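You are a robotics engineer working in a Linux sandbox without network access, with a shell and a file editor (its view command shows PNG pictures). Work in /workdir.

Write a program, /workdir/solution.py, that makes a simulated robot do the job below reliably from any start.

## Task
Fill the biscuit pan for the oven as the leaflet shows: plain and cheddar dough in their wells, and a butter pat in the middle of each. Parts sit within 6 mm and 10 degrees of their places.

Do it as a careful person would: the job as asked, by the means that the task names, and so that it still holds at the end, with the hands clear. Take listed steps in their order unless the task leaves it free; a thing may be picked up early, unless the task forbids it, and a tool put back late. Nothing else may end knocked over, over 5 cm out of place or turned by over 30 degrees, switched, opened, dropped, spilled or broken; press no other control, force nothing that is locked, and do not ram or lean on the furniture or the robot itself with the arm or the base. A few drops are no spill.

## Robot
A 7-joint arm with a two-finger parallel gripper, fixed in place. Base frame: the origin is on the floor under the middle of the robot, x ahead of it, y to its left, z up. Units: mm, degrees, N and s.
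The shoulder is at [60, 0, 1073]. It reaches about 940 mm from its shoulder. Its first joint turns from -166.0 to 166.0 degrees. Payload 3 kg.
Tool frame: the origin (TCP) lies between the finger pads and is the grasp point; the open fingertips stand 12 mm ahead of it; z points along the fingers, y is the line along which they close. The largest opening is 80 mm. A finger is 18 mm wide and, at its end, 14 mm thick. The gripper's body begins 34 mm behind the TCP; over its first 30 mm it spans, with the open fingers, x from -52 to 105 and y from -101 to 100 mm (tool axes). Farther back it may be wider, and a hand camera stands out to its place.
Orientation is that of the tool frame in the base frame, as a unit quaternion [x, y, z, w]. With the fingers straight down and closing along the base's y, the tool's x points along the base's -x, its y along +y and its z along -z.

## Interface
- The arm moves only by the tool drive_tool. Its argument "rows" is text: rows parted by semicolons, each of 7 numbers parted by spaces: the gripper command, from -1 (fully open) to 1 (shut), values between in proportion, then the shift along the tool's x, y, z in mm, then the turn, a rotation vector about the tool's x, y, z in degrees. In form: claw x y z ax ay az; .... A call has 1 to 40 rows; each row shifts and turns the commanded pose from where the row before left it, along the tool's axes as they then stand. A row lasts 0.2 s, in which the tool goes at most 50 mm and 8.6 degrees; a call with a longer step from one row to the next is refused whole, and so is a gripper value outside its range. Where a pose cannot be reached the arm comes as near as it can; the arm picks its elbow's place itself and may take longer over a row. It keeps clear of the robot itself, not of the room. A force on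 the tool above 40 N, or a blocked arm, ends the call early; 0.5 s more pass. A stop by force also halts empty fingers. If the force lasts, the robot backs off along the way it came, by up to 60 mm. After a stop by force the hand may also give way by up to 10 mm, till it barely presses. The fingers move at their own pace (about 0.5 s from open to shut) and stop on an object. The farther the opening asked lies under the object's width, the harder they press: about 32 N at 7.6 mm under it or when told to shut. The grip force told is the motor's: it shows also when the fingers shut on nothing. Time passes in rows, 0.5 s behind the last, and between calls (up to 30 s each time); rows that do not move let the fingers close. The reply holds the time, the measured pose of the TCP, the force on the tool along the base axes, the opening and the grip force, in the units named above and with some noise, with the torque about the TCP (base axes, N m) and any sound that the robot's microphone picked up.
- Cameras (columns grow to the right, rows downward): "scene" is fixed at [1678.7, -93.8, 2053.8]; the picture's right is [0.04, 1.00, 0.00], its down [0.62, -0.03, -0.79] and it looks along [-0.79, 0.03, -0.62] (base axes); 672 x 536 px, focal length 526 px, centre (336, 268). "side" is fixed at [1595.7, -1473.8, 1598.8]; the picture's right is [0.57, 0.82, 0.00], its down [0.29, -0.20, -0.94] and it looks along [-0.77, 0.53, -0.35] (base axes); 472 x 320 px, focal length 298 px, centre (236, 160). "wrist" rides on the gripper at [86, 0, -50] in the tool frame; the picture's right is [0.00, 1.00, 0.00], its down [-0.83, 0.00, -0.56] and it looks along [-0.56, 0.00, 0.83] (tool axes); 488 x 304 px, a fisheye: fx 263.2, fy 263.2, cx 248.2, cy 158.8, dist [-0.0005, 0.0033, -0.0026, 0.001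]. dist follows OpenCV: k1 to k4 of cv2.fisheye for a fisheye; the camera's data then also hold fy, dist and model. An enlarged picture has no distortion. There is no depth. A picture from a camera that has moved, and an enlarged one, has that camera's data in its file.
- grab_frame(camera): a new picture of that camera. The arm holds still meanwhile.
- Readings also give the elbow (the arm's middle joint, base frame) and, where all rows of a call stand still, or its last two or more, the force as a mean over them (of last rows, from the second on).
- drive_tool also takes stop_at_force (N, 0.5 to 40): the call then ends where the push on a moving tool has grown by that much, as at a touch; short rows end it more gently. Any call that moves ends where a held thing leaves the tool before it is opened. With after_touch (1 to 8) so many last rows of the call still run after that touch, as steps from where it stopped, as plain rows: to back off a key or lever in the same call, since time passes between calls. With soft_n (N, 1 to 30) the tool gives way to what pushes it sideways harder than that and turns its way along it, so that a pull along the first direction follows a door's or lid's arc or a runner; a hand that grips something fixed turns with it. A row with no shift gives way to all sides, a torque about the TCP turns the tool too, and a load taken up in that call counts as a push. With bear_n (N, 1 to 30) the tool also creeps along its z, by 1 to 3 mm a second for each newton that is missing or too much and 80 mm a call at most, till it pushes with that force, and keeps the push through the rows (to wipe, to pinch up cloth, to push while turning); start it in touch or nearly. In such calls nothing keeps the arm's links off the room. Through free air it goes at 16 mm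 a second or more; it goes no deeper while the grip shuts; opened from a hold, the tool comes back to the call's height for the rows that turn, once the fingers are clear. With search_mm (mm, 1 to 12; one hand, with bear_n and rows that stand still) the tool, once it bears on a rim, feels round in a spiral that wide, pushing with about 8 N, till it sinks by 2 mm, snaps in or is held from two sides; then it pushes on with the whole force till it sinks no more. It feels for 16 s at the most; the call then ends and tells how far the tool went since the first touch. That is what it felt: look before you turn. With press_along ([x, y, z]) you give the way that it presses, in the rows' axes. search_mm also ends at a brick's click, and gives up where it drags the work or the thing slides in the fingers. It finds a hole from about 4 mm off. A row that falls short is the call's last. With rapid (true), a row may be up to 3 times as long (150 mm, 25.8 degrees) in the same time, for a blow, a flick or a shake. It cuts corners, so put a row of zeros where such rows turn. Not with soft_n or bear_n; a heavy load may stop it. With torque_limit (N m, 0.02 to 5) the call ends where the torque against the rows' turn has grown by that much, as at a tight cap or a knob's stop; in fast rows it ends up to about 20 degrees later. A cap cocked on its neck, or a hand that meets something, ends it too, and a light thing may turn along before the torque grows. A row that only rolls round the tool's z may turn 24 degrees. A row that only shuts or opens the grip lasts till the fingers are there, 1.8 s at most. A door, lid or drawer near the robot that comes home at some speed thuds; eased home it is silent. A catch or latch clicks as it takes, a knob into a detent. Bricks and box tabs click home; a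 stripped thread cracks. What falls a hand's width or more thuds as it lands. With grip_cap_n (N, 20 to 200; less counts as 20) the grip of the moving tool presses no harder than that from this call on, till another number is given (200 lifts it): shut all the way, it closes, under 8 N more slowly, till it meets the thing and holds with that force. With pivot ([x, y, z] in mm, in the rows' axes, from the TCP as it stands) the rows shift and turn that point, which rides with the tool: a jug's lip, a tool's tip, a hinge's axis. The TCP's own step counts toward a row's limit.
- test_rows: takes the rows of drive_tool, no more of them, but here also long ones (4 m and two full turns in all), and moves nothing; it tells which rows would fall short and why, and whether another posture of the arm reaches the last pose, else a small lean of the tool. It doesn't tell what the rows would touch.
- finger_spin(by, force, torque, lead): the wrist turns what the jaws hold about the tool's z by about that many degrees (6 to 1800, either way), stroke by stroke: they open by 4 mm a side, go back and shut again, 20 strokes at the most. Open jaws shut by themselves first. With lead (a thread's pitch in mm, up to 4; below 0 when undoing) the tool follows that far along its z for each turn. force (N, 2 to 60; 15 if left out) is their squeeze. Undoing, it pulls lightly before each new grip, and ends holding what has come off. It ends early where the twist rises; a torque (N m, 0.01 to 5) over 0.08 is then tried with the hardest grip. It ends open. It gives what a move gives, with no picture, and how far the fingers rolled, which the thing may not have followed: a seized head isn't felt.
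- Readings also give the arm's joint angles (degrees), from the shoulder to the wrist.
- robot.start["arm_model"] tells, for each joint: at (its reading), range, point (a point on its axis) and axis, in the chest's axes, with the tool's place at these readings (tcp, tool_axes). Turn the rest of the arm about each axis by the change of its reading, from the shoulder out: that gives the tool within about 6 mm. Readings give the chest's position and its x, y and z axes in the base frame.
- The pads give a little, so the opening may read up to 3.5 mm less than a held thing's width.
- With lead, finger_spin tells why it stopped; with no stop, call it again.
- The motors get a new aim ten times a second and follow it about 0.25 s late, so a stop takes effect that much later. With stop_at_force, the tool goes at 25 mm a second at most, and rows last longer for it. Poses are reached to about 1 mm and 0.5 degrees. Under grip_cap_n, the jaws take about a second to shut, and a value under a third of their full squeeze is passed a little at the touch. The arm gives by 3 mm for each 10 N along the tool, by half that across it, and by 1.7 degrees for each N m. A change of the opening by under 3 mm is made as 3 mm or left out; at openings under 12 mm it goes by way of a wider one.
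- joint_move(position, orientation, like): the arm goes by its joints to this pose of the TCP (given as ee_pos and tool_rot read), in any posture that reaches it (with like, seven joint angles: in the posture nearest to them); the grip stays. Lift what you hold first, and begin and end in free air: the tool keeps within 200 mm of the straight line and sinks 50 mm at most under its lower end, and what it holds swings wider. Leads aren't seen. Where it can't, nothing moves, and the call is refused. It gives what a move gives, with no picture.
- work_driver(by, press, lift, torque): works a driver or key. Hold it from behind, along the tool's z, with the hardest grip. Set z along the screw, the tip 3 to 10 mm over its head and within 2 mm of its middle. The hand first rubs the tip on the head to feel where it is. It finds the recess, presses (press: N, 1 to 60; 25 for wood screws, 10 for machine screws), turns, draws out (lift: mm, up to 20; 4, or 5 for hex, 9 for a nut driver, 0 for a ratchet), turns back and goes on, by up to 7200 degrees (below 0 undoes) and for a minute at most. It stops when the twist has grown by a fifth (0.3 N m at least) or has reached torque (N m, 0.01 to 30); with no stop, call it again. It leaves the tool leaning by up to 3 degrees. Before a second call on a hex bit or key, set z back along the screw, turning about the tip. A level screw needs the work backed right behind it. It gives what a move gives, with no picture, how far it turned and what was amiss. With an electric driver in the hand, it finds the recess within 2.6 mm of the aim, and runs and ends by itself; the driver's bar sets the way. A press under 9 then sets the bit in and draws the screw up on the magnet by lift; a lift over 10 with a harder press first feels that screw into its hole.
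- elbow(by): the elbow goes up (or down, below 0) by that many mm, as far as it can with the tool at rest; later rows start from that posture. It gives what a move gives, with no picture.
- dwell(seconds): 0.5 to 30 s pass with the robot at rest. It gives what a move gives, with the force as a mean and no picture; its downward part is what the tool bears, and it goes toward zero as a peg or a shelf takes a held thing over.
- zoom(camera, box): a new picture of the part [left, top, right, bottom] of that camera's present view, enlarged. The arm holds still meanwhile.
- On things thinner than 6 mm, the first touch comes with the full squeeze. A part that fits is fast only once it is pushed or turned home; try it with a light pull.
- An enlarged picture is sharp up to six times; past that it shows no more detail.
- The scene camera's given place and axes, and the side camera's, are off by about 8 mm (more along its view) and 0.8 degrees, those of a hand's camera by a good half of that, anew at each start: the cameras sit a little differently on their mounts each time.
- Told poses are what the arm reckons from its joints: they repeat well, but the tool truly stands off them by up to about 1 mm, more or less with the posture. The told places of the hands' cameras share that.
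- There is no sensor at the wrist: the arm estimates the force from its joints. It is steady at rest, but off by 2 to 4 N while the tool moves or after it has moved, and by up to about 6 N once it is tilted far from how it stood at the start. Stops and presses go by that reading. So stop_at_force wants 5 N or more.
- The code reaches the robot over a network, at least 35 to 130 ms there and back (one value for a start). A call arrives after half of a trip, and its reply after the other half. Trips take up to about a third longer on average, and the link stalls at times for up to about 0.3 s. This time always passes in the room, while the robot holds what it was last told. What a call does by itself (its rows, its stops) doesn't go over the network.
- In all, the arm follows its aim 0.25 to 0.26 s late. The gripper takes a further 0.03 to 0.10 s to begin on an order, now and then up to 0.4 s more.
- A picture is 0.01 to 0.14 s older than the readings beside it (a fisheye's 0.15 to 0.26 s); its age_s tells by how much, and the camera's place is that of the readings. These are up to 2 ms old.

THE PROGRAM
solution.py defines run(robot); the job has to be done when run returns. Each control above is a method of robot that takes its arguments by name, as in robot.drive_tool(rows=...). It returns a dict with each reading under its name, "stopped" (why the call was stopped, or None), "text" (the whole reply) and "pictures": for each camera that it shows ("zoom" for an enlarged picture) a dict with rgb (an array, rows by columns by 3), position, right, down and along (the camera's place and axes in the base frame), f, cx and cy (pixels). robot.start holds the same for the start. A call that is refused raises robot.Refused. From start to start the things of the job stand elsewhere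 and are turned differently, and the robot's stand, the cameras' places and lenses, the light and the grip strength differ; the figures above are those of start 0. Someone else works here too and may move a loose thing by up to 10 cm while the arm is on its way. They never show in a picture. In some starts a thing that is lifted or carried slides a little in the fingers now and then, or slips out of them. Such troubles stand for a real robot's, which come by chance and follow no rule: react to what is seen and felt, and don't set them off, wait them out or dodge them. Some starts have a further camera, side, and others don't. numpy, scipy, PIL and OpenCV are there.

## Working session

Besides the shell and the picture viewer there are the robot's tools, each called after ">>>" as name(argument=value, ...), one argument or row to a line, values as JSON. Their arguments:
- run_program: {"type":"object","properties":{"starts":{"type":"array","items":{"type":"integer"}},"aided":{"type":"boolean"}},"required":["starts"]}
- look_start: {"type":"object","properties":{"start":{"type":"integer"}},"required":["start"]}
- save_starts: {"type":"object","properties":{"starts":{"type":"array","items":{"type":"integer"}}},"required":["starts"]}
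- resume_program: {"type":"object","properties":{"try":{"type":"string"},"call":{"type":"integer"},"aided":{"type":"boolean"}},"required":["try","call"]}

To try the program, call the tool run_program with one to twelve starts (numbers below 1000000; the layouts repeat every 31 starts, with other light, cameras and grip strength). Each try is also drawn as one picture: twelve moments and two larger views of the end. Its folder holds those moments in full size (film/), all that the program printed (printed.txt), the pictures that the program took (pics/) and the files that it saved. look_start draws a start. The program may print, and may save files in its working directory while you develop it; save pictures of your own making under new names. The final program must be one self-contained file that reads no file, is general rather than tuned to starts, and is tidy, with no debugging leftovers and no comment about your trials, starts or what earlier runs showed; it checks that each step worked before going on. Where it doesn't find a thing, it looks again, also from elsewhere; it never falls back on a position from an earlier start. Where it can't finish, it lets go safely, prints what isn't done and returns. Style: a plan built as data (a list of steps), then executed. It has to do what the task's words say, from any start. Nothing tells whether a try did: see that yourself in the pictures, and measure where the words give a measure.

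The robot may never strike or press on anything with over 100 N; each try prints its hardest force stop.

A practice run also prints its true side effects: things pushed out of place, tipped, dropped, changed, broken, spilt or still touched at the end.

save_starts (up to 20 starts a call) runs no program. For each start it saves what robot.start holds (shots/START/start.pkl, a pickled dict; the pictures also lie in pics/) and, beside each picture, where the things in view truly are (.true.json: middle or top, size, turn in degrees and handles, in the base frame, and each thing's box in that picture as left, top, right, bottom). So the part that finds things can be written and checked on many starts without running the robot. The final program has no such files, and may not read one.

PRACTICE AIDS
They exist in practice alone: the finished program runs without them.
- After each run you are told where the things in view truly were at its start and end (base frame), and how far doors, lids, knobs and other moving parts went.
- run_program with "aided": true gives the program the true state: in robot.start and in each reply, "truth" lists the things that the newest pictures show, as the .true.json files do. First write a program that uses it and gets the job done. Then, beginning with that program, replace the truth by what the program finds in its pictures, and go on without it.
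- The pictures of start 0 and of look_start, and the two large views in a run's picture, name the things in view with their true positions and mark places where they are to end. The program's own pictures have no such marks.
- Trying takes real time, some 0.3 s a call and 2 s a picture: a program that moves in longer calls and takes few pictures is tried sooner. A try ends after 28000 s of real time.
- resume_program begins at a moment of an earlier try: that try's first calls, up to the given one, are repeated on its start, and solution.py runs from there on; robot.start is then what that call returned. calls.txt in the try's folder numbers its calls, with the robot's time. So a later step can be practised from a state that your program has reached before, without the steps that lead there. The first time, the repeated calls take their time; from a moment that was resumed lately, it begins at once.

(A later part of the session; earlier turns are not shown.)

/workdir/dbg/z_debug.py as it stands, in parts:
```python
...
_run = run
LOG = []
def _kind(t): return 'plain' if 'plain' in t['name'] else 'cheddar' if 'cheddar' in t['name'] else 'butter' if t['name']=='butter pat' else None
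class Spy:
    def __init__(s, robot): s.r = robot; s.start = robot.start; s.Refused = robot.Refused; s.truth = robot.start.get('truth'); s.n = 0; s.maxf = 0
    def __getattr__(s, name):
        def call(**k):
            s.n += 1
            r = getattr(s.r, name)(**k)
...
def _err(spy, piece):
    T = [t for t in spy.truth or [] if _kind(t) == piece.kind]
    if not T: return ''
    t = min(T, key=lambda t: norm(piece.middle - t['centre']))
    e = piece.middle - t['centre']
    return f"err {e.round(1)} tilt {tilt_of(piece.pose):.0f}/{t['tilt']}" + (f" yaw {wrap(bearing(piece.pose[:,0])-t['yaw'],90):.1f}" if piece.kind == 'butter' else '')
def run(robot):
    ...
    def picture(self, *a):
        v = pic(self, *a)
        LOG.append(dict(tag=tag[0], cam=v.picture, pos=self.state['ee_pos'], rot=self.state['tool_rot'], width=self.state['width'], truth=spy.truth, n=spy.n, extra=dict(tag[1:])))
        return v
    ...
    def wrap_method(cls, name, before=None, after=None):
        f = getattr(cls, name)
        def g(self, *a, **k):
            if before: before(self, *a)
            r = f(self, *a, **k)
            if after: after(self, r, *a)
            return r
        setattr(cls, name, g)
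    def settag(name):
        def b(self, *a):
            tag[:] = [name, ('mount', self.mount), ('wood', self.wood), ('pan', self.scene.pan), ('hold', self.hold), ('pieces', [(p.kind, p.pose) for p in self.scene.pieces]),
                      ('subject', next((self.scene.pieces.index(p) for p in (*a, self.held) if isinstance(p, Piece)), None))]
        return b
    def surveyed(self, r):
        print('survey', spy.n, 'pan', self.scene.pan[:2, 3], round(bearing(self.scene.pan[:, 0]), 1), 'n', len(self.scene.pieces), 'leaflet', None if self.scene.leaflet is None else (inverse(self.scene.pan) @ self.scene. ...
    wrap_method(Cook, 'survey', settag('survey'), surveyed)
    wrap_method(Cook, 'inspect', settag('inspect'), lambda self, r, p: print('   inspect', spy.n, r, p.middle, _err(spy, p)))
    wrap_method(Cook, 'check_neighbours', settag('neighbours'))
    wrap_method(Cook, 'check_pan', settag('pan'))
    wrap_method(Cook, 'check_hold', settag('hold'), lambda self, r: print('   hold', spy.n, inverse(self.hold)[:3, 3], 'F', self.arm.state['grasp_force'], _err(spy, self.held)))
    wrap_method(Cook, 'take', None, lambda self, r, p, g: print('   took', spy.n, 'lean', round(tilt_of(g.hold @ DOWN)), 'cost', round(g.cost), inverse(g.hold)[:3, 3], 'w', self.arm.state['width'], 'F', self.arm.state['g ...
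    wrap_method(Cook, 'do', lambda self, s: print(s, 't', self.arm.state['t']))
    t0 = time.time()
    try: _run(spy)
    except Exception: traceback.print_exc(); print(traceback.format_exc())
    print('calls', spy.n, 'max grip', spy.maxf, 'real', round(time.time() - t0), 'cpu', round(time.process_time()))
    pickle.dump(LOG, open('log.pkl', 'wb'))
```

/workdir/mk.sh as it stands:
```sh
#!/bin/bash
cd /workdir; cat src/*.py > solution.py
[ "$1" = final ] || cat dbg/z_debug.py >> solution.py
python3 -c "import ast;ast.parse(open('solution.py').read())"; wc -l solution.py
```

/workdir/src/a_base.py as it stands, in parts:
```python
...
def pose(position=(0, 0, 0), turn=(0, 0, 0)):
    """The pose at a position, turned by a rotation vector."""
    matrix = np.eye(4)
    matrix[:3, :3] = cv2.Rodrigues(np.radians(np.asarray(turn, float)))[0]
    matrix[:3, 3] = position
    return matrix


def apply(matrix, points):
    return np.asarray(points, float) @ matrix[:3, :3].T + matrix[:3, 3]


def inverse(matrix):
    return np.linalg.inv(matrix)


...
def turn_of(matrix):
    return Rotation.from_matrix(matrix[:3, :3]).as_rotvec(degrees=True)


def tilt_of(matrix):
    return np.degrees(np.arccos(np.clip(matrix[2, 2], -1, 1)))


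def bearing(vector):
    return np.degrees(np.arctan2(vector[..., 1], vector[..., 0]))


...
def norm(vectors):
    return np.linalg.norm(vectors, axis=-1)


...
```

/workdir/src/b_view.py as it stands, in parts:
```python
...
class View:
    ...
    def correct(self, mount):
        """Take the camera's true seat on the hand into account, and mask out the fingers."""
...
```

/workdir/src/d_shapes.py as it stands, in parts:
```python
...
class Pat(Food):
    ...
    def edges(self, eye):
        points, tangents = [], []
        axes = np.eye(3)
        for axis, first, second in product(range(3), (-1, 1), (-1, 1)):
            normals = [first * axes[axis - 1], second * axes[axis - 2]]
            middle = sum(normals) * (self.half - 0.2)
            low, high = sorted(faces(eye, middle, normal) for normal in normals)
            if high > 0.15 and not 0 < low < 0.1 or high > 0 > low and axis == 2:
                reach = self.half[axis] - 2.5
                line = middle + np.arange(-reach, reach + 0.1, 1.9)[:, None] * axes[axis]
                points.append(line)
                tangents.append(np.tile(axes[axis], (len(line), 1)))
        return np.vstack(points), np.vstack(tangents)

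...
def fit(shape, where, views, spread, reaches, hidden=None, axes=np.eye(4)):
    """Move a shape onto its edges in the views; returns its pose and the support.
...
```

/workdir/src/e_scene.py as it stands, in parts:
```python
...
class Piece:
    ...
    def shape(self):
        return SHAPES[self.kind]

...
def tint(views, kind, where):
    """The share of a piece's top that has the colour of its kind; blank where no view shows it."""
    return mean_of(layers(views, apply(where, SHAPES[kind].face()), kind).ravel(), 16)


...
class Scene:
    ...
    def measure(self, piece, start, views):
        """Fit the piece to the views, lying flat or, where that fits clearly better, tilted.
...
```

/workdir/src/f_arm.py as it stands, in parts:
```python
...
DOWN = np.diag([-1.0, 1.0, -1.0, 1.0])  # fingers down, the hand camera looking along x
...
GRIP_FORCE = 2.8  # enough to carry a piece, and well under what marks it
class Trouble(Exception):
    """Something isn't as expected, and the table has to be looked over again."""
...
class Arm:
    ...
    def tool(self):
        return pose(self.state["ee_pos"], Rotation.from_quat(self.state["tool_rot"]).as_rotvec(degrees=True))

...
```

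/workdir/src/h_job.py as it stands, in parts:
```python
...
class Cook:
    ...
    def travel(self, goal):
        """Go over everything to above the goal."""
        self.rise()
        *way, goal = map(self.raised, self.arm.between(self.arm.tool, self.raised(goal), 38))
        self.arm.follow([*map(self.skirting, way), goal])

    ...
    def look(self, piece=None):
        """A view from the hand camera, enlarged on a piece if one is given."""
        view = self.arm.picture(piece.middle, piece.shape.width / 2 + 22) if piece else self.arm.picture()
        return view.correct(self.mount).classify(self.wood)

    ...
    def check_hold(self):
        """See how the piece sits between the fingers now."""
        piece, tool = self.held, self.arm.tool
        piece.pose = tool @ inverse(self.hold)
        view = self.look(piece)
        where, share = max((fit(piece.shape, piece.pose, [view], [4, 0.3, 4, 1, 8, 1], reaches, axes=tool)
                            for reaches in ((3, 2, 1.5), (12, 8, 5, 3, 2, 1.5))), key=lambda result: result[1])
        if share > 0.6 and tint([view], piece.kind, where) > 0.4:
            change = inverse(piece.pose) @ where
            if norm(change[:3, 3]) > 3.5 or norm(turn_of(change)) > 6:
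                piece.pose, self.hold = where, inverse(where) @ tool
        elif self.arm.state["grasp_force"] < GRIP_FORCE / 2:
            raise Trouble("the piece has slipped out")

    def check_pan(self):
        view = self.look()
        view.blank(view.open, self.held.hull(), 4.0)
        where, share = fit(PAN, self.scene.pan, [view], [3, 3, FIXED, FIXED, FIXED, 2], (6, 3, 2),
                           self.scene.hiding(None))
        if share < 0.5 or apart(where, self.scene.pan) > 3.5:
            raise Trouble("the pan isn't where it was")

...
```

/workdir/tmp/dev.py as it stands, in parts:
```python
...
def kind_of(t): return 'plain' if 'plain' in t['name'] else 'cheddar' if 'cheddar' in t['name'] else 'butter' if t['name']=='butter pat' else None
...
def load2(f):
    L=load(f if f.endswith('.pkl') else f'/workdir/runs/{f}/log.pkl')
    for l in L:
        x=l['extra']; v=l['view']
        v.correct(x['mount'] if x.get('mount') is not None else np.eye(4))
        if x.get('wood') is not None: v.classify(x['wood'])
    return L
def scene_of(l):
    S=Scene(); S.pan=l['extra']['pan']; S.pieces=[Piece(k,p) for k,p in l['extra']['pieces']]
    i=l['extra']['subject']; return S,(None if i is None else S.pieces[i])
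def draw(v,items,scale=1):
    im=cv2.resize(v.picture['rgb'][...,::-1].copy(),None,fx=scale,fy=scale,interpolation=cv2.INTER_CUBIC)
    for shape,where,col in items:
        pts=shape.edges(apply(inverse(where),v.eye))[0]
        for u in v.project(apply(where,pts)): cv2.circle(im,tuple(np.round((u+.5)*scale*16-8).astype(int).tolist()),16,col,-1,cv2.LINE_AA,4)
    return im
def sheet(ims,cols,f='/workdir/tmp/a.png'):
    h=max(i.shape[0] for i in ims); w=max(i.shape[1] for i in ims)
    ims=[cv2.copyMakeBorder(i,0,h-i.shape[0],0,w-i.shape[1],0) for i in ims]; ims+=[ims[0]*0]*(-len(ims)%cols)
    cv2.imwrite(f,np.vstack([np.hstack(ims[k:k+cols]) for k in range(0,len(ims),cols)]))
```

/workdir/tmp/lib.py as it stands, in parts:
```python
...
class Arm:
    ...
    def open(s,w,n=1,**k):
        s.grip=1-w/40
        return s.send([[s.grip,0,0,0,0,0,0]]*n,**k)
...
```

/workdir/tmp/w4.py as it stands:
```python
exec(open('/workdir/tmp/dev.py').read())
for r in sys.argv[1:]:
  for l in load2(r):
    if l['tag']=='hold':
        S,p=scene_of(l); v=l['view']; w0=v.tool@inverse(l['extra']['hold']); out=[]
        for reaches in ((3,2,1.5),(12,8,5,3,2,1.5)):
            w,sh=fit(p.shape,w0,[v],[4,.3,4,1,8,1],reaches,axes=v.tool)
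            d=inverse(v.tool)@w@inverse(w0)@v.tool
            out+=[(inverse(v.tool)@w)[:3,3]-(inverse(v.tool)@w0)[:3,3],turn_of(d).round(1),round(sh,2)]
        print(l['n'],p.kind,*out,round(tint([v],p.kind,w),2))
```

```bash
cd /workdir; sed -i 's/round(tint(\[v\],p.kind,w),2)/tint([v],p.kind,w).round(2)/' tmp/w4.py; python3 tmp/w4.py 021_start1 022_start1 | cut -c1-150
```

```text
58 plain [-0.05  0.27  0.22] [ 0.3 -1.5  0. ] 0.97 [-0.05  0.27  0.22] [ 0.3 -1.5  0. ] 0.97 0.92
62 plain [ 2.19  0.25 -0.2 ] [0.  1.9 0. ] 0.95 [ 2.19  0.25 -0.2 ] [0.  1.9 0. ] 0.95 0.95
96 plain [ 1.09  0.42 -0.33] [-0.  -1.4 -0. ] 1.0 [ 1.09  0.42 -0.33] [-0.  -1.4 -0. ] 1.0 0.9
100 plain [1.81 0.26 0.1 ] [-0.   1.9 -0. ] 1.0 [1.81 0.26 0.1 ] [-0.   1.9 -0. ] 1.0 0.92
130 plain [-0.47  0.37  0.01] [-0.1 -1.5 -0. ] 0.93 [-0.47  0.37  0.01] [-0.1 -1.5 -0. ] 0.93 0.84
134 plain [ 1.98  0.27 -0.08] [0.1 2.1 0. ] 0.94 [ 1.98  0.27 -0.08] [0.1 2.1 0. ] 0.94 0.96
171 plain [ 0.25  0.47 -0.67] [-0.2 -1.2 -0. ] 1.0 [ 0.25  0.47 -0.67] [-0.2 -1.2 -0. ] 1.0 0.8
175 plain [ 2.13  0.32 -0.15] [ 0.   2.1 -0. ] 1.0 [ 2.12  0.32 -0.14] [ 0.   2.1 -0. ] 1.0 0.95
54 plain [-0.61  0.29  0.66] [ 0.4 -1.4  0. ] 0.95 [-0.61  0.29  0.66] [ 0.4 -1.4  0. ] 0.95 0.92
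58 plain [-0.22  0.22  0.43] [ 0.3 -1.3  0. ] 0.97 [-0.22  0.22  0.43] [ 0.3 -1.3  0. ] 0.97 0.96
88 plain [ 1.32  0.29 -1.02] [-0.2 -0.8 -0. ] 1.0 [ 1.32  0.29 -1.02] [-0.2 -0.8 -0. ] 1.0 0.89
92 plain [ 1.37  0.25 -1.22] [-0.2 -0.7 -0. ] 1.0 [ 1.37  0.25 -1.22] [-0.2 -0.7 -0. ] 1.0 0.87
125 plain [-0.6  0.3 -0.2] [-0.  -1.1 -0. ] 0.97 [-0.6  0.3 -0.2] [-0.  -1.1 -0. ] 0.97 0.89
129 plain [-0.8   0.29 -0.09] [-0.1 -1.2 -0. ] 0.96 [-0.8   0.29 -0.09] [-0.1 -1.2 -0. ] 0.96 0.92
162 plain [ 0.65  0.29 -1.14] [-0.1 -0.9 -0. ] 1.0 [ 0.65  0.29 -1.14] [-0.1 -0.9 -0. ] 1.0 0.94
166 plain [ 0.38  0.4  -1.26] [-0.1 -0.8 -0. ] 1.0 [ 0.38  0.4  -1.26] [-0.1 -0.8 -0. ] 1.0 0.96
200 cheddar [0.46 0.1  0.52] [ 0.1 -1.4  0. ] 0.93 [ 3.78  0.11 -4.32] [ 0.4 -4.8  0. ] 0.89 0.4
204 cheddar [0.57 0.22 0.2 ] [-0.  -1.2 -0. ] 0.98 [0.58 0.23 0.2 ] [-0.  -1.1  0. ] 0.98 0.58
234 cheddar [-0.51  0.3  -0.92] [-0.1 -0.9 -0. ] 1.0 [-0.48  0.31 -0.98] [-0.1 -1.  -0. ] 1.0 0.65
238 cheddar [-0.26  0.29 -1.02] [-0.2 -0.8 -0. ] 1.0 [-0.23  0.29 -1.07] [-0.2 -0.9 -0. ] 1.0 0.67
268 cheddar [ 1.    0.06 -0.95] [ 0.2 -0.8  0. ] 0.98 [ 1.    0.06 -0.95] [ 0.2 -0.8  0. ] 0.98 0.7
272 cheddar [ 1.22 -0.03 -0.94] [ 0.1 -0.8  0. ] 0.98 [ 1.22 -0.03 -0.94] [ 0.1 -0.8  0. ] 0.98 0.67
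305 butter [-2.84  0.    1.03] [ 0.  -2.7 -0. ] 1.0 [-2.83  0.    1.03] [ 0.  -2.7 -0. ] 1.0 0.56
309 butter [-0.07  0.   -0.98] [ 0.1  1.6 -0. ] 1.0 [-0.07  0.   -0.98] [ 0.1  1.6 -0. ] 1.0 0.52
339 butter [-0.97 -0.   -0.37] [-0.1  0.6  0.1] 0.87 [-0.56 -0.   -0.66] [-0.1  1.1  0. ] 0.97 0.46
343 butter [-3.1  -0.    1.41] [-0. -3.  0.] 1.0 [-3.1  -0.    1.41] [-0. -3.  0.] 1.0 0.53
379 butter [-0.04 -0.01  0.72] [ 0.   0.8 -0. ] 1.0 [-0.04 -0.01  0.72] [ 0.   0.8 -0. ] 1.0 0.77
383 butter [ 0.03 -0.02  0.82] [ 0.   0.7 -0. ] 1.0 [ 0.03 -0.02  0.82] [ 0.   0.7 -0. ] 1.0 0.73
416 butter [-1.8   0.04  0.84] [ 0. -1. -0.] 1.0 [-1.8   0.04  0.84] [ 0. -1. -0.] 1.0 0.98
420 butter [-1.81  0.05  1.14] [-0.  -1.6  0. ] 1.0 [-1.81  0.05  1.14] [-0.  -1.6  0. ] 1.0 0.97
450 butter [-0.72 -0.03 -0.04] [ 0.   0.7 -0.1] 1.0 [-0.72 -0.03 -0.04] [ 0.   0.7 -0.1] 1.0 0.76
454 butter [-1.17  0.01  0.32] [0.  0.6 0. ] 1.0 [-1.17  0.01  0.32] [0.  0.6 0. ] 1.0 0.76
487 butter [ 1.    0.03 -0.72] [0.  1.4 0.1] 1.0 [ 1.    0.03 -0.72] [0.  1.4 0.1] 1.0 0.26
491 butter [ 2.23  0.03 -2.17] [-0.1 -1.5  0.1] 0.97 [ 2.23  0.03 -2.17] [-0.1 -1.5  0.1] 0.97 0.18
527 butter [-0.56  0.05  0.54] [-0.1  1.8  0.1] 1.0 [-1.6   0.05  1.33] [-0.  -0.8  0.1] 1.0 0.98
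531 butter [-0.3   0.04  0.77] [-0.1  1.8  0.1] 0.94 [-1.67  0.04  1.82] [-0.  -1.8  0. ] 1.0 0.99
```

```bash
cd /workdir; cat > tmp/w5.py <<'E'
exec(open('/workdir/tmp/dev.py').read())
ims=[]
for l in load2(sys.argv[1]):
    if l['n'] in list(map(int,sys.argv[2:])):
        S,p=scene_of(l); v=l['view']; w0=v.tool@inverse(l['extra']['hold'])
        w,sh=fit(p.shape,w0,[v],[4,.3,4,1,8,1],(3,2,1.5),axes=v.tool)
        ims.append(draw(v,[(p.shape,w0,(0,0,255)),(p.shape,w,(255,0,0))]))
sheet(ims,3)
E
python3 tmp/w5.py 022_start1 305 309 343 491 416 200
```

```text
(no output)
```

View /workdir/tmp/a.png

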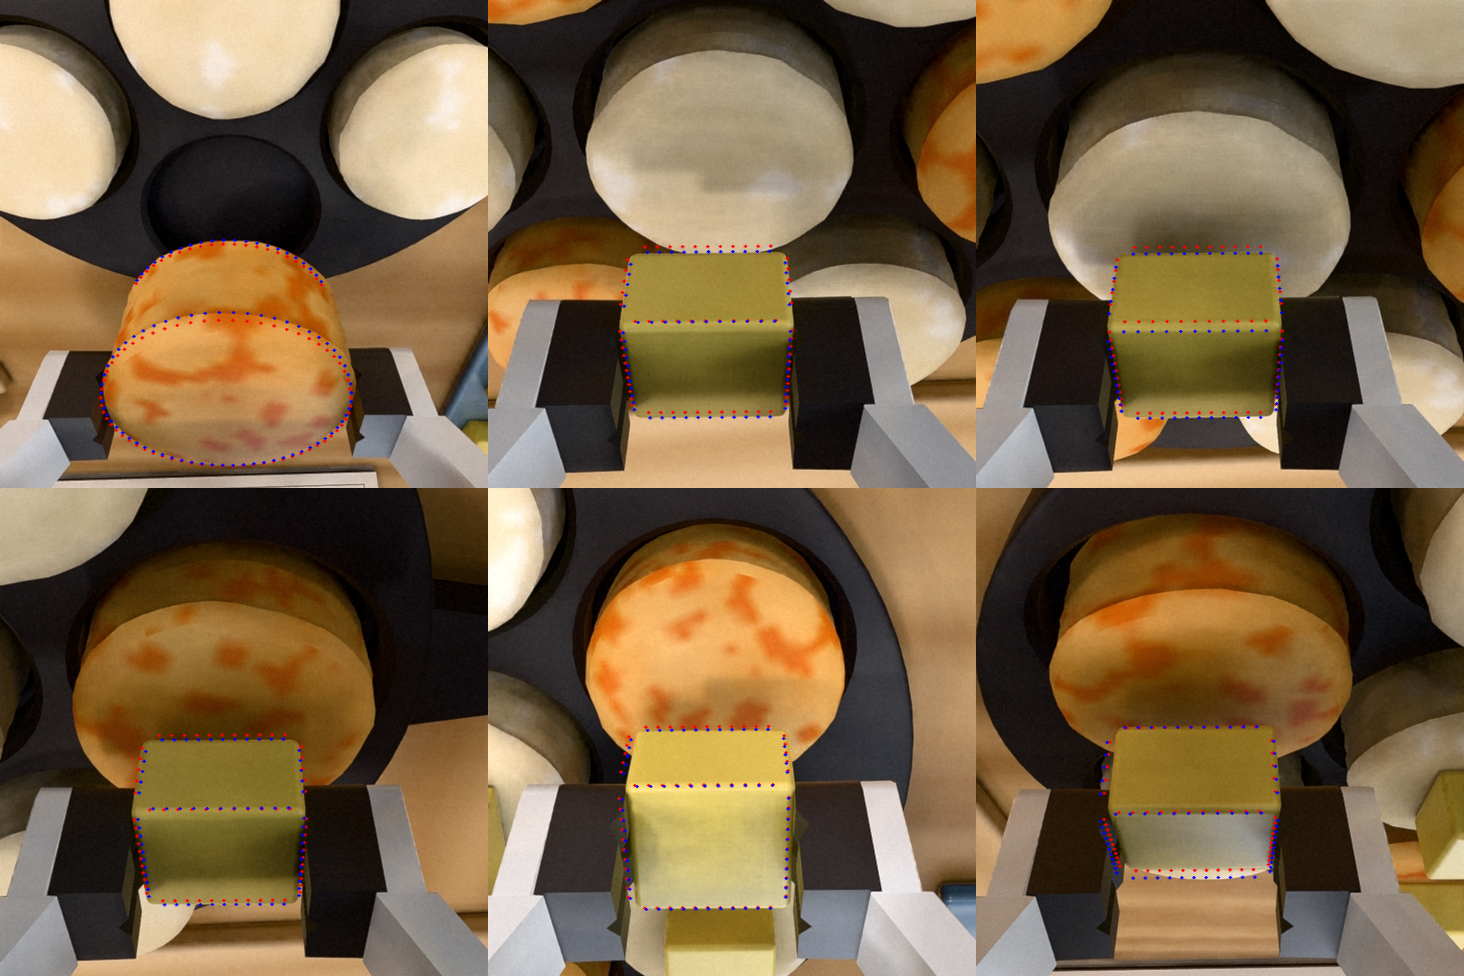

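```bash
cd /workdir; cat > tmp/w4.py <<'E'
exec(open('/workdir/tmp/dev.py').read())
src=open('/workdir/src/d_shapes.py').read()
LL=[l for r in sys.argv[1:] for l in load2(r) if l['tag']=='hold']
for bev in (.2,.45,.6):
 exec(src.replace('self.half - 0.2',f'self.half - {bev}'))
 for mask in (1,0):
  for sp in ([4,.3,4,1,8,1],[1,.3,1,.5,2,.5]):
    A={}
    for l in LL:
        S,p=scene_of(l); v=l['view'].correct(l['extra']['mount']); w0=v.tool@inverse(l['extra']['hold'])
        if not mask: v.open[:]=1
        w,sh=fit(p.shape,w0,[v],sp,(3,2,1.5),axes=v.tool)
        d=inverse(v.tool)@w@inverse(w0)@v.tool
        A.setdefault(p.shape.width,[]).append([*((inverse(v.tool)@w)[:3,3]-(inverse(v.tool)@w0)[:3,3]),turn_of(d)[1],sh])
    print(bev,mask,sp[0],*[f'{np.mean(a,0)} {np.std(a,0)}' for a in A.values()])
E
python3 tmp/w4.py 022_start1
```

```text
0.2 1 4 [ 0.28  0.23 -0.5  -1.    0.98] [0.75 0.11 0.69 0.24 0.02] [-0.72  0.01  0.24  0.01  0.98] [1.36 0.02 0.96 1.6  0.04]
0.2 1 1 [ 0.12  0.23 -0.39 -1.04  0.98] [0.44 0.12 0.52 0.13 0.02] [-0.22  0.01 -0.06  0.32  0.99] [0.3  0.02 0.43 0.92 0.02]
0.2 0 4 [ 0.1   0.32 -0.34 -1.1   0.94] [0.66 0.2  0.58 0.18 0.03] [-1.29  0.15  0.64 -0.06  0.99] [0.39 0.24 0.56 1.3  0.02]
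0.2 0 1 [ 0.05  0.32 -0.3  -1.09  0.95] [0.44 0.21 0.48 0.15 0.03] [-0.47  0.17  0.14  0.27  0.98] [0.25 0.23 0.45 0.91 0.02]
0.45 1 4 [ 0.28  0.23 -0.5  -1.    0.98] [0.75 0.11 0.69 0.24 0.02] [ 1.26  0.02 -1.13 -0.27  0.99] [1.45 0.02 0.96 1.65 0.03]
0.45 1 1 [ 0.12  0.23 -0.39 -1.04  0.98] [0.44 0.12 0.52 0.13 0.02] [ 0.1   0.01 -0.34 -0.54  0.98] [0.3  0.03 0.38 0.88 0.04]
0.45 0 4 [ 0.1   0.32 -0.34 -1.1   0.94] [0.66 0.2  0.58 0.18 0.03] [ 0.49  0.18 -0.63 -0.36  0.98] [0.56 0.24 0.47 1.36 0.04]
0.45 0 1 [ 0.05  0.32 -0.3  -1.09  0.95] [0.44 0.21 0.48 0.15 0.03] [ 0.12  0.17 -0.35 -0.42  0.99] [0.26 0.25 0.42 0.92 0.03]
0.6 1 4 [ 0.28  0.23 -0.5  -1.    0.98] [0.75 0.11 0.69 0.24 0.02] [ 2.43  0.02 -1.93 -0.48  0.99] [1.37 0.02 0.98 1.61 0.03]
0.6 1 1 [ 0.12  0.23 -0.39 -1.04  0.98] [0.44 0.12 0.52 0.13 0.02] [ 0.21  0.02 -0.47 -1.03  0.91] [0.29 0.02 0.35 0.86 0.15]
0.6 0 4 [ 0.1   0.32 -0.34 -1.1   0.94] [0.66 0.2  0.58 0.18 0.03] [ 1.49  0.2  -1.35 -0.6   0.98] [0.79 0.24 0.56 1.34 0.05]
0.6 0 1 [ 0.05  0.32 -0.3  -1.09  0.95] [0.44 0.21 0.48 0.15 0.03] [ 0.38  0.14 -0.62 -0.79  0.96] [0.31 0.22 0.43 0.9  0.07]
```

```bash
cd /workdir; python3 - <<'E'
p='/workdir/src/d_shapes.py'; s=open(p).read()
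s=s.replace("self.half - 0.2)","self.half - 0.38)  # the edges are rounded")
open(p,'w').write(s)
p='/workdir/src/h_job.py'; s=open(p).read()
a=s.index("        view = self.look(piece)\n        where, share = max("); b=s.index("    def check_pan")
s=s[:a]+'''        view = self.look(piece)
        view.open[:] = 1  # its edges next to the pads are wanted too
        where, share = max((fit(piece.shape, piece.pose, [view], [3, 0.3, 3, 1, 6, 1], reaches, axes=tool)
                            for reaches in ((3, 2, 1.5), (6, 4, 2.5, 1.5), (12, 8, 5, 3, 2, 1.5))),
                           key=lambda result: result[1])
        if share < 0.85 and self.arm.state["grasp_force"] < GRIP_FORCE / 2:
            raise Trouble("the piece has slipped out")
        change = inverse(piece.pose) @ where
        if share > 0.7 and (norm(change[:3, 3]) > 1.8 or norm(turn_of(change)) > 4):
            piece.pose, self.hold = where, inverse(where) @ tool

'''+s[b:]
open(p,'w').write(s)
p='/workdir/dbg/z_debug.py'; s=open(p).read()
s=s.replace('''    wrap_method(Cook, 'survey',''','''        if self.scene.leaflet is not None and not any(l['tag'] == 'leaflet' for l in LOG):
            here = self.arm.tool
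            tool = pose(turn=[0, 0, bearing(self.scene.leaflet[:, 0])]) @ pose(turn=[0, -22, 0]) @ DOWN
            tool[:3, 3] = apply(self.scene.leaflet, [96, 0, 132]) - apply(tool @ self.arm.seat, [0, 0, 470]) + tool[:3, 3]
            tool = tool @ pose(turn=[0, 0, 0])
            try:
                self.travel(tool); tag[0] = 'leaflet'; self.arm.picture(apply(self.scene.leaflet, [96, 0, 132]), 240)
            except Trouble as e: print('leaflet look', e)
            self.travel(here)
    wrap_method(Cook, 'survey',''')
s=s.replace("print('   inspect', spy.n, r, p.middle, _err(spy, p))","NOTE('   inspect', spy.n, r, p.middle, _err(spy, p))")
s=s.replace("print('   hold'","NOTE('   hold'").replace("print('   took'","NOTE('   took'").replace("print(s, 't'","NOTE(s, 't'")
s=s.replace("LOG = []\n","LOG = []\n_print = print\ndef NOTE(*a):\n    with open('notes.txt', 'a') as f: _print(*a, file=f)\ndef print(*a):\n    NOTE('**', *a); _print(*a)\n")
open(p,'w').write(s)
E
./mk.sh
```

```text
1337 solution.py
```

>>> run_program(
  starts=[10,13,2],
  aided=true,
)

```text
start 10: the program ran to its end; ended at 1291 s after 948 calls; force stops 0; side effects: none; picture: runs/023_start10/film.png
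truly, at the start (base frame, mm): cast iron biscuit pan middle [520.0, 405.0, 748.0], turned 0.0 degrees; plain dough round middle [763.0, 222.0, 761.0], turned -98.0 degrees; butter pat middle [360.0, 368.0, 746.0], turned 50.0 degrees; plain dough round middle [708.0, 357.0, 762.0], turned 92.0 degrees; butter pat middle [311.0, 439.0, 753.0], turned 176.0 degrees; cheddar dough round middle [780.0, 310.0, 762.0], turned -82.0 degrees; butter pat middle [373.0, 488.0, 753.0], turned -1.0 degrees; plain dough round middle [785.0, 480.0, 762.0], turned -32.0 degrees; butter pat middle [317.0, 515.0, 753.0], turned 2.0 degrees; cheddar dough round middle [692.0, 239.0, 762.0], turned 175.0 degrees; butter pat middle [373.0, 542.0, 753.0], turned -3.0 degrees; plain dough round middle [699.0, 440.0, 762.0], turned 68.0 degrees; butter pat middle [289.0, 568.0, 752.0], turned 69.0 degrees; cheddar dough round middle [739.0, 574.0, 760.0], turned -79.0 degrees; butter pat middle [373.0, 596.0, 753.0], turned -4.0 degrees; butter slab middle [345.0, 515.0, 743.0], turned 0.0 degrees
truly, at the end (base frame, mm): cast iron biscuit pan middle [520.0, 405.0, 748.0], turned 0.0 degrees; plain dough round middle [519.0, 292.0, 759.0], turned -91.0 degrees; butter pat middle [522.0, 360.0, 779.0], turned 90.0 degrees; plain dough round middle [521.0, 360.0, 759.0], turned 92.0 degrees; butter pat middle [462.0, 394.0, 779.0], turned -179.0 degrees; cheddar dough round middle [519.0, 427.0, 759.0], turned -162.0 degrees; butter pat middle [519.0, 291.0, 779.0], turned 0.0 degrees; plain dough round middle [578.0, 394.0, 759.0], turned -71.0 degrees; butter pat middle [461.0, 327.0, 779.0], turned 0.0 degrees; cheddar dough round middle [460.0, 327.0, 759.0], turned -75.0 degrees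; butter pat middle [578.0, 394.0, 779.0], turned 0.0 degrees; plain dough round middle [461.0, 394.0, 759.0], turned 69.0 degrees; butter pat middle [520.0, 428.0, 779.0], turned 90.0 degrees; cheddar dough round middle [739.0, 575.0, 760.0], turned -79.0 degrees; butter pat middle [373.0, 596.0, 753.0], turned -4.0 degrees; pastry board middle [740.0, 396.0, 744.0], turned -2.0 degrees
survey 25 pan [519.9 359.6] 89.9 n 14 leaflet [304. -72.]
cheddar for well 5: the piece isn't where it was
survey 444 pan [519.8 359.8] 89.9 n 14 leaflet [304. -72.]
cheddar for well 5: the piece isn't where it was
survey 471 pan [519.7 359.9] 89.9 n 14 leaflet [304. -72.]
cheddar for well 5: the piece isn't where it was
survey 498 pan [519.7 360. ] 89.9 n 14 leaflet [304. -72.]
cheddar for well 5: the piece isn't where it was
survey 525 pan [519.5 359.9] 89.9 n 14 leaflet [304. -72.]
cheddar for well 5: the piece isn't where it was
survey 552 pan [519.4 360. ] 89.9 n 14 leaflet [304. -72.]
cheddar for well 5: the piece isn't where it was
survey 579 pan [519.5 360. ] 89.9 n 14 leaflet [304. -72.]
survey 894 pan [519.3 360. ] 89.8 n 14 leaflet [304. -78.]
cheddar for well 5: the piece isn't where it was
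survey 921 pan [519.3 360.1] 90.0 n 14 leaflet [304. -72.]
cheddar for well 5: the piece isn't where it was
survey 948 pan [519.4 360.1] 89.9 n 14 leaflet [304. -72.]
Not done: cheddar for well 5; butter for well 5
calls 948 max grip 3.2 real 1571 cpu 156

start 13: the program ran to its end; ended at 1015 s after 750 calls; force stops 0; side effects: none; picture: runs/023_start13/film.png
truly, at the start (base frame, mm): cast iron biscuit pan middle [548.0, -46.0, 748.0], turned -45.0 degrees; plain dough round middle [534.0, -289.0, 762.0], turned 58.0 degrees; butter pat middle [465.0, 78.0, 753.0], turned -45.0 degrees; plain dough round middle [710.0, -244.0, 762.0], turned -175.0 degrees; butter pat middle [444.0, 137.0, 753.0], turned -44.0 degrees; cheddar dough round middle [623.0, -337.0, 762.0], turned -33.0 degrees; butter pat middle [503.0, 117.0, 753.0], turned -46.0 degrees; plain dough round middle [770.0, -183.0, 762.0], turned -75.0 degrees; butter pat middle [482.0, 175.0, 753.0], turned -43.0 degrees; cheddar dough round middle [853.0, -88.0, 754.0], turned -106.0 degrees; butter pat middle [541.0, 155.0, 753.0], turned -48.0 degrees; plain dough round middle [725.0, -85.0, 762.0], turned 27.0 degrees; butter pat middle [619.0, 281.0, 746.0], turned 19.0 degrees; cheddar dough round middle [790.0, -293.0, 760.0], turned 48.0 degrees; butter pat middle [579.0, 193.0, 753.0], turned -49.0 degrees; pastry board middle [680.0, -214.0, 744.0], turned -45.0 degrees
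truly, at the end (base frame, mm): cast iron biscuit pan middle [548.0, -46.0, 748.0], turned -45.0 degrees; plain dough round middle [517.0, -77.0, 759.0], turned 58.0 degrees; butter pat middle [465.0, 78.0, 753.0], turned -45.0 degrees; plain dough round middle [581.0, -96.0, 759.0], turned -160.0 degrees; butter pat middle [564.0, -30.0, 779.0], turned -45.0 degrees; cheddar dough round middle [563.0, -30.0, 759.0], turned -118.0 degrees; butter pat middle [467.0, -125.0, 779.0], turned -45.0 degrees; plain dough round middle [468.0, -125.0, 759.0], turned -151.0 degrees; butter pat middle [500.0, -12.0, 779.0], turned -45.0 degrees; cheddar dough round middle [450.0, -59.0, 759.0], turned -141.0 degrees; butter pat middle [516.0, -77.0, 779.0], turned -45.0 degrees; plain dough round middle [499.0, -12.0, 759.0], turned 22.0 degrees; butter pat middle [619.0, 281.0, 746.0], turned 19.0 degrees; cheddar dough round middle [533.0, -143.0, 759.0], turned -20.0 degrees; butter pat middle [449.0, -59.0, 779.0], turned -45.0 degrees; pastry board middle [680.0, -214.0, 744.0], turned -45.0 degrees
survey 25 pan [515.7 -76.8] 45.0 n 14 leaflet [312.  -6.]
plain for well 0: stopped in row 6: the held thing left the tool; the commanded pose is now the measured one
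survey 81 pan [515.8 -76.8] 44.9 n 14 leaflet [312. -66.]
cheddar for well 3: something has come close to the piece
survey 285 pan [515.8 -76.8] 45.0 n 14 leaflet [316.  -6.]
cheddar for well 5: something has come close to the piece
survey 350 pan [515.8 -76.9] 44.9 n 14 leaflet [312. -66.]
butter for well 5: the piece isn't where it was
survey 594 pan [515.7 -76.8] 44.9 n 14 leaflet [312. -66.]
butter for well 5: the piece isn't where it was
survey 627 pan [515.9 -76.8] 45.0 n 14 leaflet [312. -66.]
butter for well 5: the piece isn't where it was
survey 660 pan [515.9 -76.8] 45.0 n 14 leaflet [312. -66.]
butter for well 5: the piece isn't where it was
survey 693 pan [515.9 -76.8] 45.0 n 14 leaflet [312. -66.]
butter for well 5: the piece isn't where it was
survey 726 pan [515.9 -76.8] 45.0 n 14 leaflet [312. -72.]
survey 750 pan [515.8 -76.8] 45.0 n 14 leaflet [312. -66.]
Not done: butter for well 5; butter for well 6
calls 750 max grip 4.3 real 1292 cpu 153

start 2: the program ran to its end; ended at 889 s after 615 calls; force stops 0; side effects: none; picture: runs/023_start2/film.png
truly, at the start (base frame, mm): cast iron biscuit pan middle [520.0, 405.0, 748.0], turned 0.0 degrees; plain dough round middle [677.0, 197.0, 759.0], turned -101.0 degrees; butter pat middle [370.0, 419.0, 753.0], turned -42.0 degrees; plain dough round middle [774.0, 380.0, 762.0], turned -130.0 degrees; butter pat middle [305.0, 449.0, 753.0], turned 4.0 degrees; cheddar dough round middle [787.0, 200.0, 759.0], turned -148.0 degrees; butter pat middle [360.0, 479.0, 753.0], turned 2.0 degrees; plain dough round middle [774.0, 464.0, 762.0], turned -30.0 degrees; butter pat middle [302.0, 503.0, 753.0], turned 6.0 degrees; cheddar dough round middle [580.0, 207.0, 754.0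], turned 169.0 degrees; butter pat middle [356.0, 533.0, 753.0], turned 1.0 degrees; plain dough round middle [709.0, 593.0, 754.0], turned 6.0 degrees; butter pat middle [263.0, 564.0, 750.0], turned 2.0 degrees; cheddar dough round middle [690.0, 507.0, 762.0], turned 120.0 degrees; butter pat middle [353.0, 587.0, 753.0], turned 0.0 degrees; butter slab middle [330.0, 504.0, 743.0], turned 3.0 degrees
truly, at the end (base frame, mm): cast iron biscuit pan middle [520.0, 405.0, 748.0], turned 0.0 degrees; plain dough round middle [520.0, 360.0, 759.0], turned -104.0 degrees; butter pat middle [370.0, 419.0, 753.0], turned -42.0 degrees; plain dough round middle [462.0, 393.0, 759.0], turned -100.0 degrees; butter pat middle [305.0, 449.0, 753.0], turned 4.0 degrees; cheddar dough round middle [787.0, 200.0, 759.0], turned -148.0 degrees; plain dough round middle [520.0, 292.0, 759.0], turned -109.0 degrees; cheddar dough round middle [520.0, 429.0, 759.0], turned 99.0 degrees; butter pat middle [356.0, 533.0, 753.0], turned 1.0 degrees; plain dough round middle [578.0, 394.0, 759.0], turned -54.0 degrees; cheddar dough round middle [463.0, 325.0, 759.0], turned -29.0 degrees; butter pat middle [353.0, 587.0, 753.0], turned 0.0 degrees; pastry board middle [732.0, 380.0, 744.0], turned 0.0 degrees; butter slab middle [330.0, 504.0, 743.0], turned 3.0 degrees; blue measuring spoon middle [885.0, 385.0, 745.0], turned -90.0 degrees; yellow measuring spoon middle [887.0, 338.0, 745.0], turned -90.0 degrees
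survey 25 pan [520.5 359.2] 90.1 n 14 leaflet [300.  12.]
cheddar for well 3: the piece isn't where it was
survey 321 pan [520.5 359.1] 90.0 n 14 leaflet [300.  18.]
cheddar for well 3: the piece isn't where it was
survey 358 pan [520.4 359.2] 90.0 n 14 leaflet [300.  18.]
cheddar for well 3: the piece isn't where it was
survey 391 pan [520.4 359.2] 90.0 n 14 leaflet [300.  24.]
cheddar for well 3: the piece isn't where it was
survey 418 pan [520.4 359. ] 90.0 n 14 leaflet [300.  18.]
cheddar for well 3: the piece isn't where it was
survey 445 pan [520.6 359.1] 90.0 n 14 leaflet [300.  18.]
cheddar for well 5: the piece isn't where it was
survey 525 pan [520.6 359.1] 90.0 n 14 leaflet [300.  18.]
cheddar for well 5: the piece isn't where it was
survey 558 pan [520.4 359.1] 90.0 n 14 leaflet [300.  12.]
cheddar for well 5: the piece isn't where it was
survey 591 pan [520.6 359. ] 90.0 n 14 leaflet [300.  18.]
survey 615 pan [520.7 359.1] 90.0 n 14 leaflet [300.  18.]
Not done: cheddar for well 5; butter for well 0; butter for well 1; butter for well 2; butter for well 3; butter for well 4; butter for well 5; butter for well 6
calls 615 max grip 3.6 real 1144 cpu 160
```

```bash
cd /workdir; for r in 10 13 2; do echo == $r; grep -v -e "hold " -e "inspect.*True" runs/023_start$r/notes.txt | awk '/butter for well 0 t/{if(r!=13)exit} {print}' r=$r | head -48 | cut -c1-130; done
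cat > tmp/w6.py <<'E'
exec(open('/workdir/tmp/dev.py').read())
ims=[]
for arg in sys.argv[1:]:
    r,*ns=arg.split(':')
    for l in load2(r):
      if str(l['n']) in ns:
        S,p=scene_of(l); v=l['view']; it=[]
        if p is not None:
            w0=v.tool@inverse(l['extra']['hold']) if l['tag'] in('hold','pan') else p.pose
            it=[(p.shape,w0,(0,0,255))]
            if l['tag']=='inspect':
                w,sh=S.measure(p,w0,[v]); it.append((p.shape,w,(255,0,0)))
                T=[t for t in l['truth'] if kind_of(t)==p.kind]; t=min(T,key=lambda t:norm(w[:3,3]-t['centre'])) if T else None
                print(r,l['n'],p.kind,w0[:3,3],round(tilt_of(w0)),'->',w[:3,3],round(tilt_of(w)),'sup',round(sh,2),'tint',tint([v],p.kind,w).round(2),'lean',round(180-tilt_of(v.tool)),t and (t['centre'],t['tilt']))
        ims.append(draw(v,it))
sheet(ims,3)
E
```

```text
== 10
plain for well 0 t 0.0
** survey 25 pan [519.9 359.6] 89.9 n 14 leaflet [304. -72.]
   took 58 lean 0 cost 9 [ 0. -0. 10.] w 53.1 F 2.5
plain for well 2 t 100.2
   took 119 lean 0 cost 9 [ 0. -0. 10.] w 53.4 F 2.7
plain for well 4 t 169.5
   inspect 132 False [763.1 221.4 759.8] err [ 0.1 -0.6 -1.2] tilt 18/18
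   took 175 lean 0 cost 11 [ 0.  0. 10.] w 53.7 F 2.8
plain for well 6 t 239.8
   took 233 lean 30 cost 33 [-6.5 -0.  11.3] w 53.7 F 2.4
   took 278 lean 0 cost 9 [ 0. -0. 10.] w 53.7 F 2.5
cheddar for well 1 t 365.4
   took 321 lean 0 cost 26 [ 4. -0. 10.] w 53.7 F 2.5
cheddar for well 3 t 417.5
   took 403 lean 0 cost 28 [ 4. -0. 10.] w 53.4 F 2.9
cheddar for well 5 t 513.9
   inspect 416 False [738.8 575.7 761.5] err [-0.2  0.7  1.5] tilt 0/15
** cheddar for well 5: the piece isn't where it was
** survey 444 pan [519.8 359.8] 89.9 n 14 leaflet [304. -72.]
** cheddar for well 5: the piece isn't where it was
** survey 471 pan [519.7 359.9] 89.9 n 14 leaflet [304. -72.]
** cheddar for well 5: the piece isn't where it was
** survey 498 pan [519.7 360. ] 89.9 n 14 leaflet [304. -72.]
** cheddar for well 5: the piece isn't where it was
** survey 525 pan [519.5 359.9] 89.9 n 14 leaflet [304. -72.]
** cheddar for well 5: the piece isn't where it was
** survey 552 pan [519.4 360. ] 89.9 n 14 leaflet [304. -72.]
** cheddar for well 5: the piece isn't where it was
== 13
plain for well 0 t 0.0
** survey 25 pan [515.7 -76.8] 45.0 n 14 leaflet [312.  -6.]
   took 52 lean 0 cost 10 [-0. -0. 10.] w 53.6 F 3.9
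** plain for well 0: stopped in row 6: the held thing left the tool; the commanded pose is now the measured one
** survey 81 pan [515.8 -76.8] 44.9 n 14 leaflet [312. -66.]
   took 105 lean 0 cost 9 [-0. -0. 10.] w 53.1 F 3.6
plain for well 2 t 171.6
   took 139 lean 0 cost 10 [ 0. -0. 10.] w 52.9 F 3.0
plain for well 4 t 211.8
   took 176 lean 0 cost 10 [ 0. -0. 10.] w 52.9 F 3.1
plain for well 6 t 256.1
   took 213 lean 0 cost 10 [-0. -0. 10.] w 53.4 F 4.0
cheddar for well 1 t 298.9
   took 247 lean 0 cost 28 [ 4. -0. 10.] w 53.6 F 3.8
cheddar for well 3 t 339.5
** cheddar for well 3: something has come close to the piece
** survey 285 pan [515.8 -76.8] 45.0 n 14 leaflet [316.  -6.]
   took 312 lean 0 cost 38 [-4.  0. 10.] w 53.1 F 3.4
cheddar for well 5 t 437.1
** cheddar for well 5: something has come close to the piece
** survey 350 pan [515.8 -76.9] 44.9 n 14 leaflet [312. -66.]
   took 374 lean 12 cost 43 [ 6.3  0.  10.6] w 52.9 F 3.1
butter for well 0 t 531.4
   took 411 lean 0 cost 21 [ 0.  0. 10.] w 23.5 F 3.3
butter for well 1 t 572.5
   took 445 lean 0 cost 21 [ 0.  0. 10.] w 23.7 F 2.6
butter for well 2 t 610.3
   took 479 lean 0 cost 21 [ 0.  0. 10.] w 23.7 F 2.4
butter for well 3 t 645.8
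   took 513 lean 0 cost 20 [-0.  0. 10.] w 23.7 F 2.8
butter for well 4 t 683.0
   took 547 lean 0 cost 21 [-0.  0. 10.] w 23.7 F 2.7
butter for well 5 t 719.4
   inspect 560 False [464.4  79.3 754. ] err [-0.6  1.3  1. ] tilt 0/0 yaw -0.9
** butter for well 5: the piece isn't where it was
** survey 594 pan [515.7 -76.8] 44.9 n 14 leaflet [312. -66.]
** butter for well 5: the piece isn't where it was
** survey 627 pan [515.9 -76.8] 45.0 n 14 leaflet [312. -66.]
** butter for well 5: the piece isn't where it was
** survey 660 pan [515.9 -76.8] 45.0 n 14 leaflet [312. -66.]
** butter for well 5: the piece isn't where it was
** survey 693 pan [515.9 -76.8] 45.0 n 14 leaflet [312. -66.]
** butter for well 5: the piece isn't where it was
butter for well 6 t 939.3
** survey 726 pan [515.9 -76.8] 45.0 n 14 leaflet [312. -72.]
butter for well 5 t 973.0
butter for well 6 t 973.0
** survey 750 pan [515.8 -76.8] 45.0 n 14 leaflet [312. -66.]
== 2
plain for well 0 t 0.0
** survey 25 pan [520.5 359.2] 90.1 n 14 leaflet [300.  12.]
   took 55 lean 0 cost 11 [-0. -0. 10.] w 54.0 F 2.8
plain for well 2 t 98.1
   took 92 lean 12 cost 13 [ 2.4 -0.  11.4] w 53.3 F 2.6
plain for well 4 t 143.8
   took 126 lean 22 cost 31 [-4.7 -0.  11.7] w 53.4 F 2.9
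   took 177 lean 12 cost 12 [-2.4 -0.  11.4] w 53.3 F 3.6
plain for well 6 t 242.1
   took 208 lean 30 cost 93 [-1.3  0.  14.3] w 53.8 F 2.7
   took 244 lean 12 cost 12 [-2.4 -0.  11.4] w 53.8 F 3.1
cheddar for well 1 t 325.5
   took 284 lean 0 cost 26 [ 4. -0. 10.] w 53.2 F 2.8
cheddar for well 3 t 373.6
** cheddar for well 3: the piece isn't where it was
** survey 321 pan [520.5 359.1] 90.0 n 14 leaflet [300.  18.]
   inspect 324 False [787.9 199.3 758.4] err [ 0.9 -0.7 -0.6] tilt 13/14
** cheddar for well 3: the piece isn't where it was
** survey 358 pan [520.4 359.2] 90.0 n 14 leaflet [300.  18.]
** cheddar for well 3: the piece isn't where it was
** survey 391 pan [520.4 359.2] 90.0 n 14 leaflet [300.  24.]
** cheddar for well 3: the piece isn't where it was
** survey 418 pan [520.4 359. ] 90.0 n 14 leaflet [300.  18.]
** cheddar for well 3: the piece isn't where it was
** survey 445 pan [520.6 359.1] 90.0 n 14 leaflet [300.  18.]
   took 478 lean 12 cost 38 [-6.3 -0.  10.6] w 53.4 F 2.6
cheddar for well 5 t 688.1
   inspect 491 False [786.9 199.3 757.3] err [-0.1 -0.7 -1.7] tilt 23/14
** cheddar for well 5: the piece isn't where it was
** survey 525 pan [520.6 359.1] 90.0 n 14 leaflet [300.  18.]
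** cheddar for well 5: the piece isn't where it was
** survey 558 pan [520.4 359.1] 90.0 n 14 leaflet [300.  12.]
** cheddar for well 5: the piece isn't where it was
```

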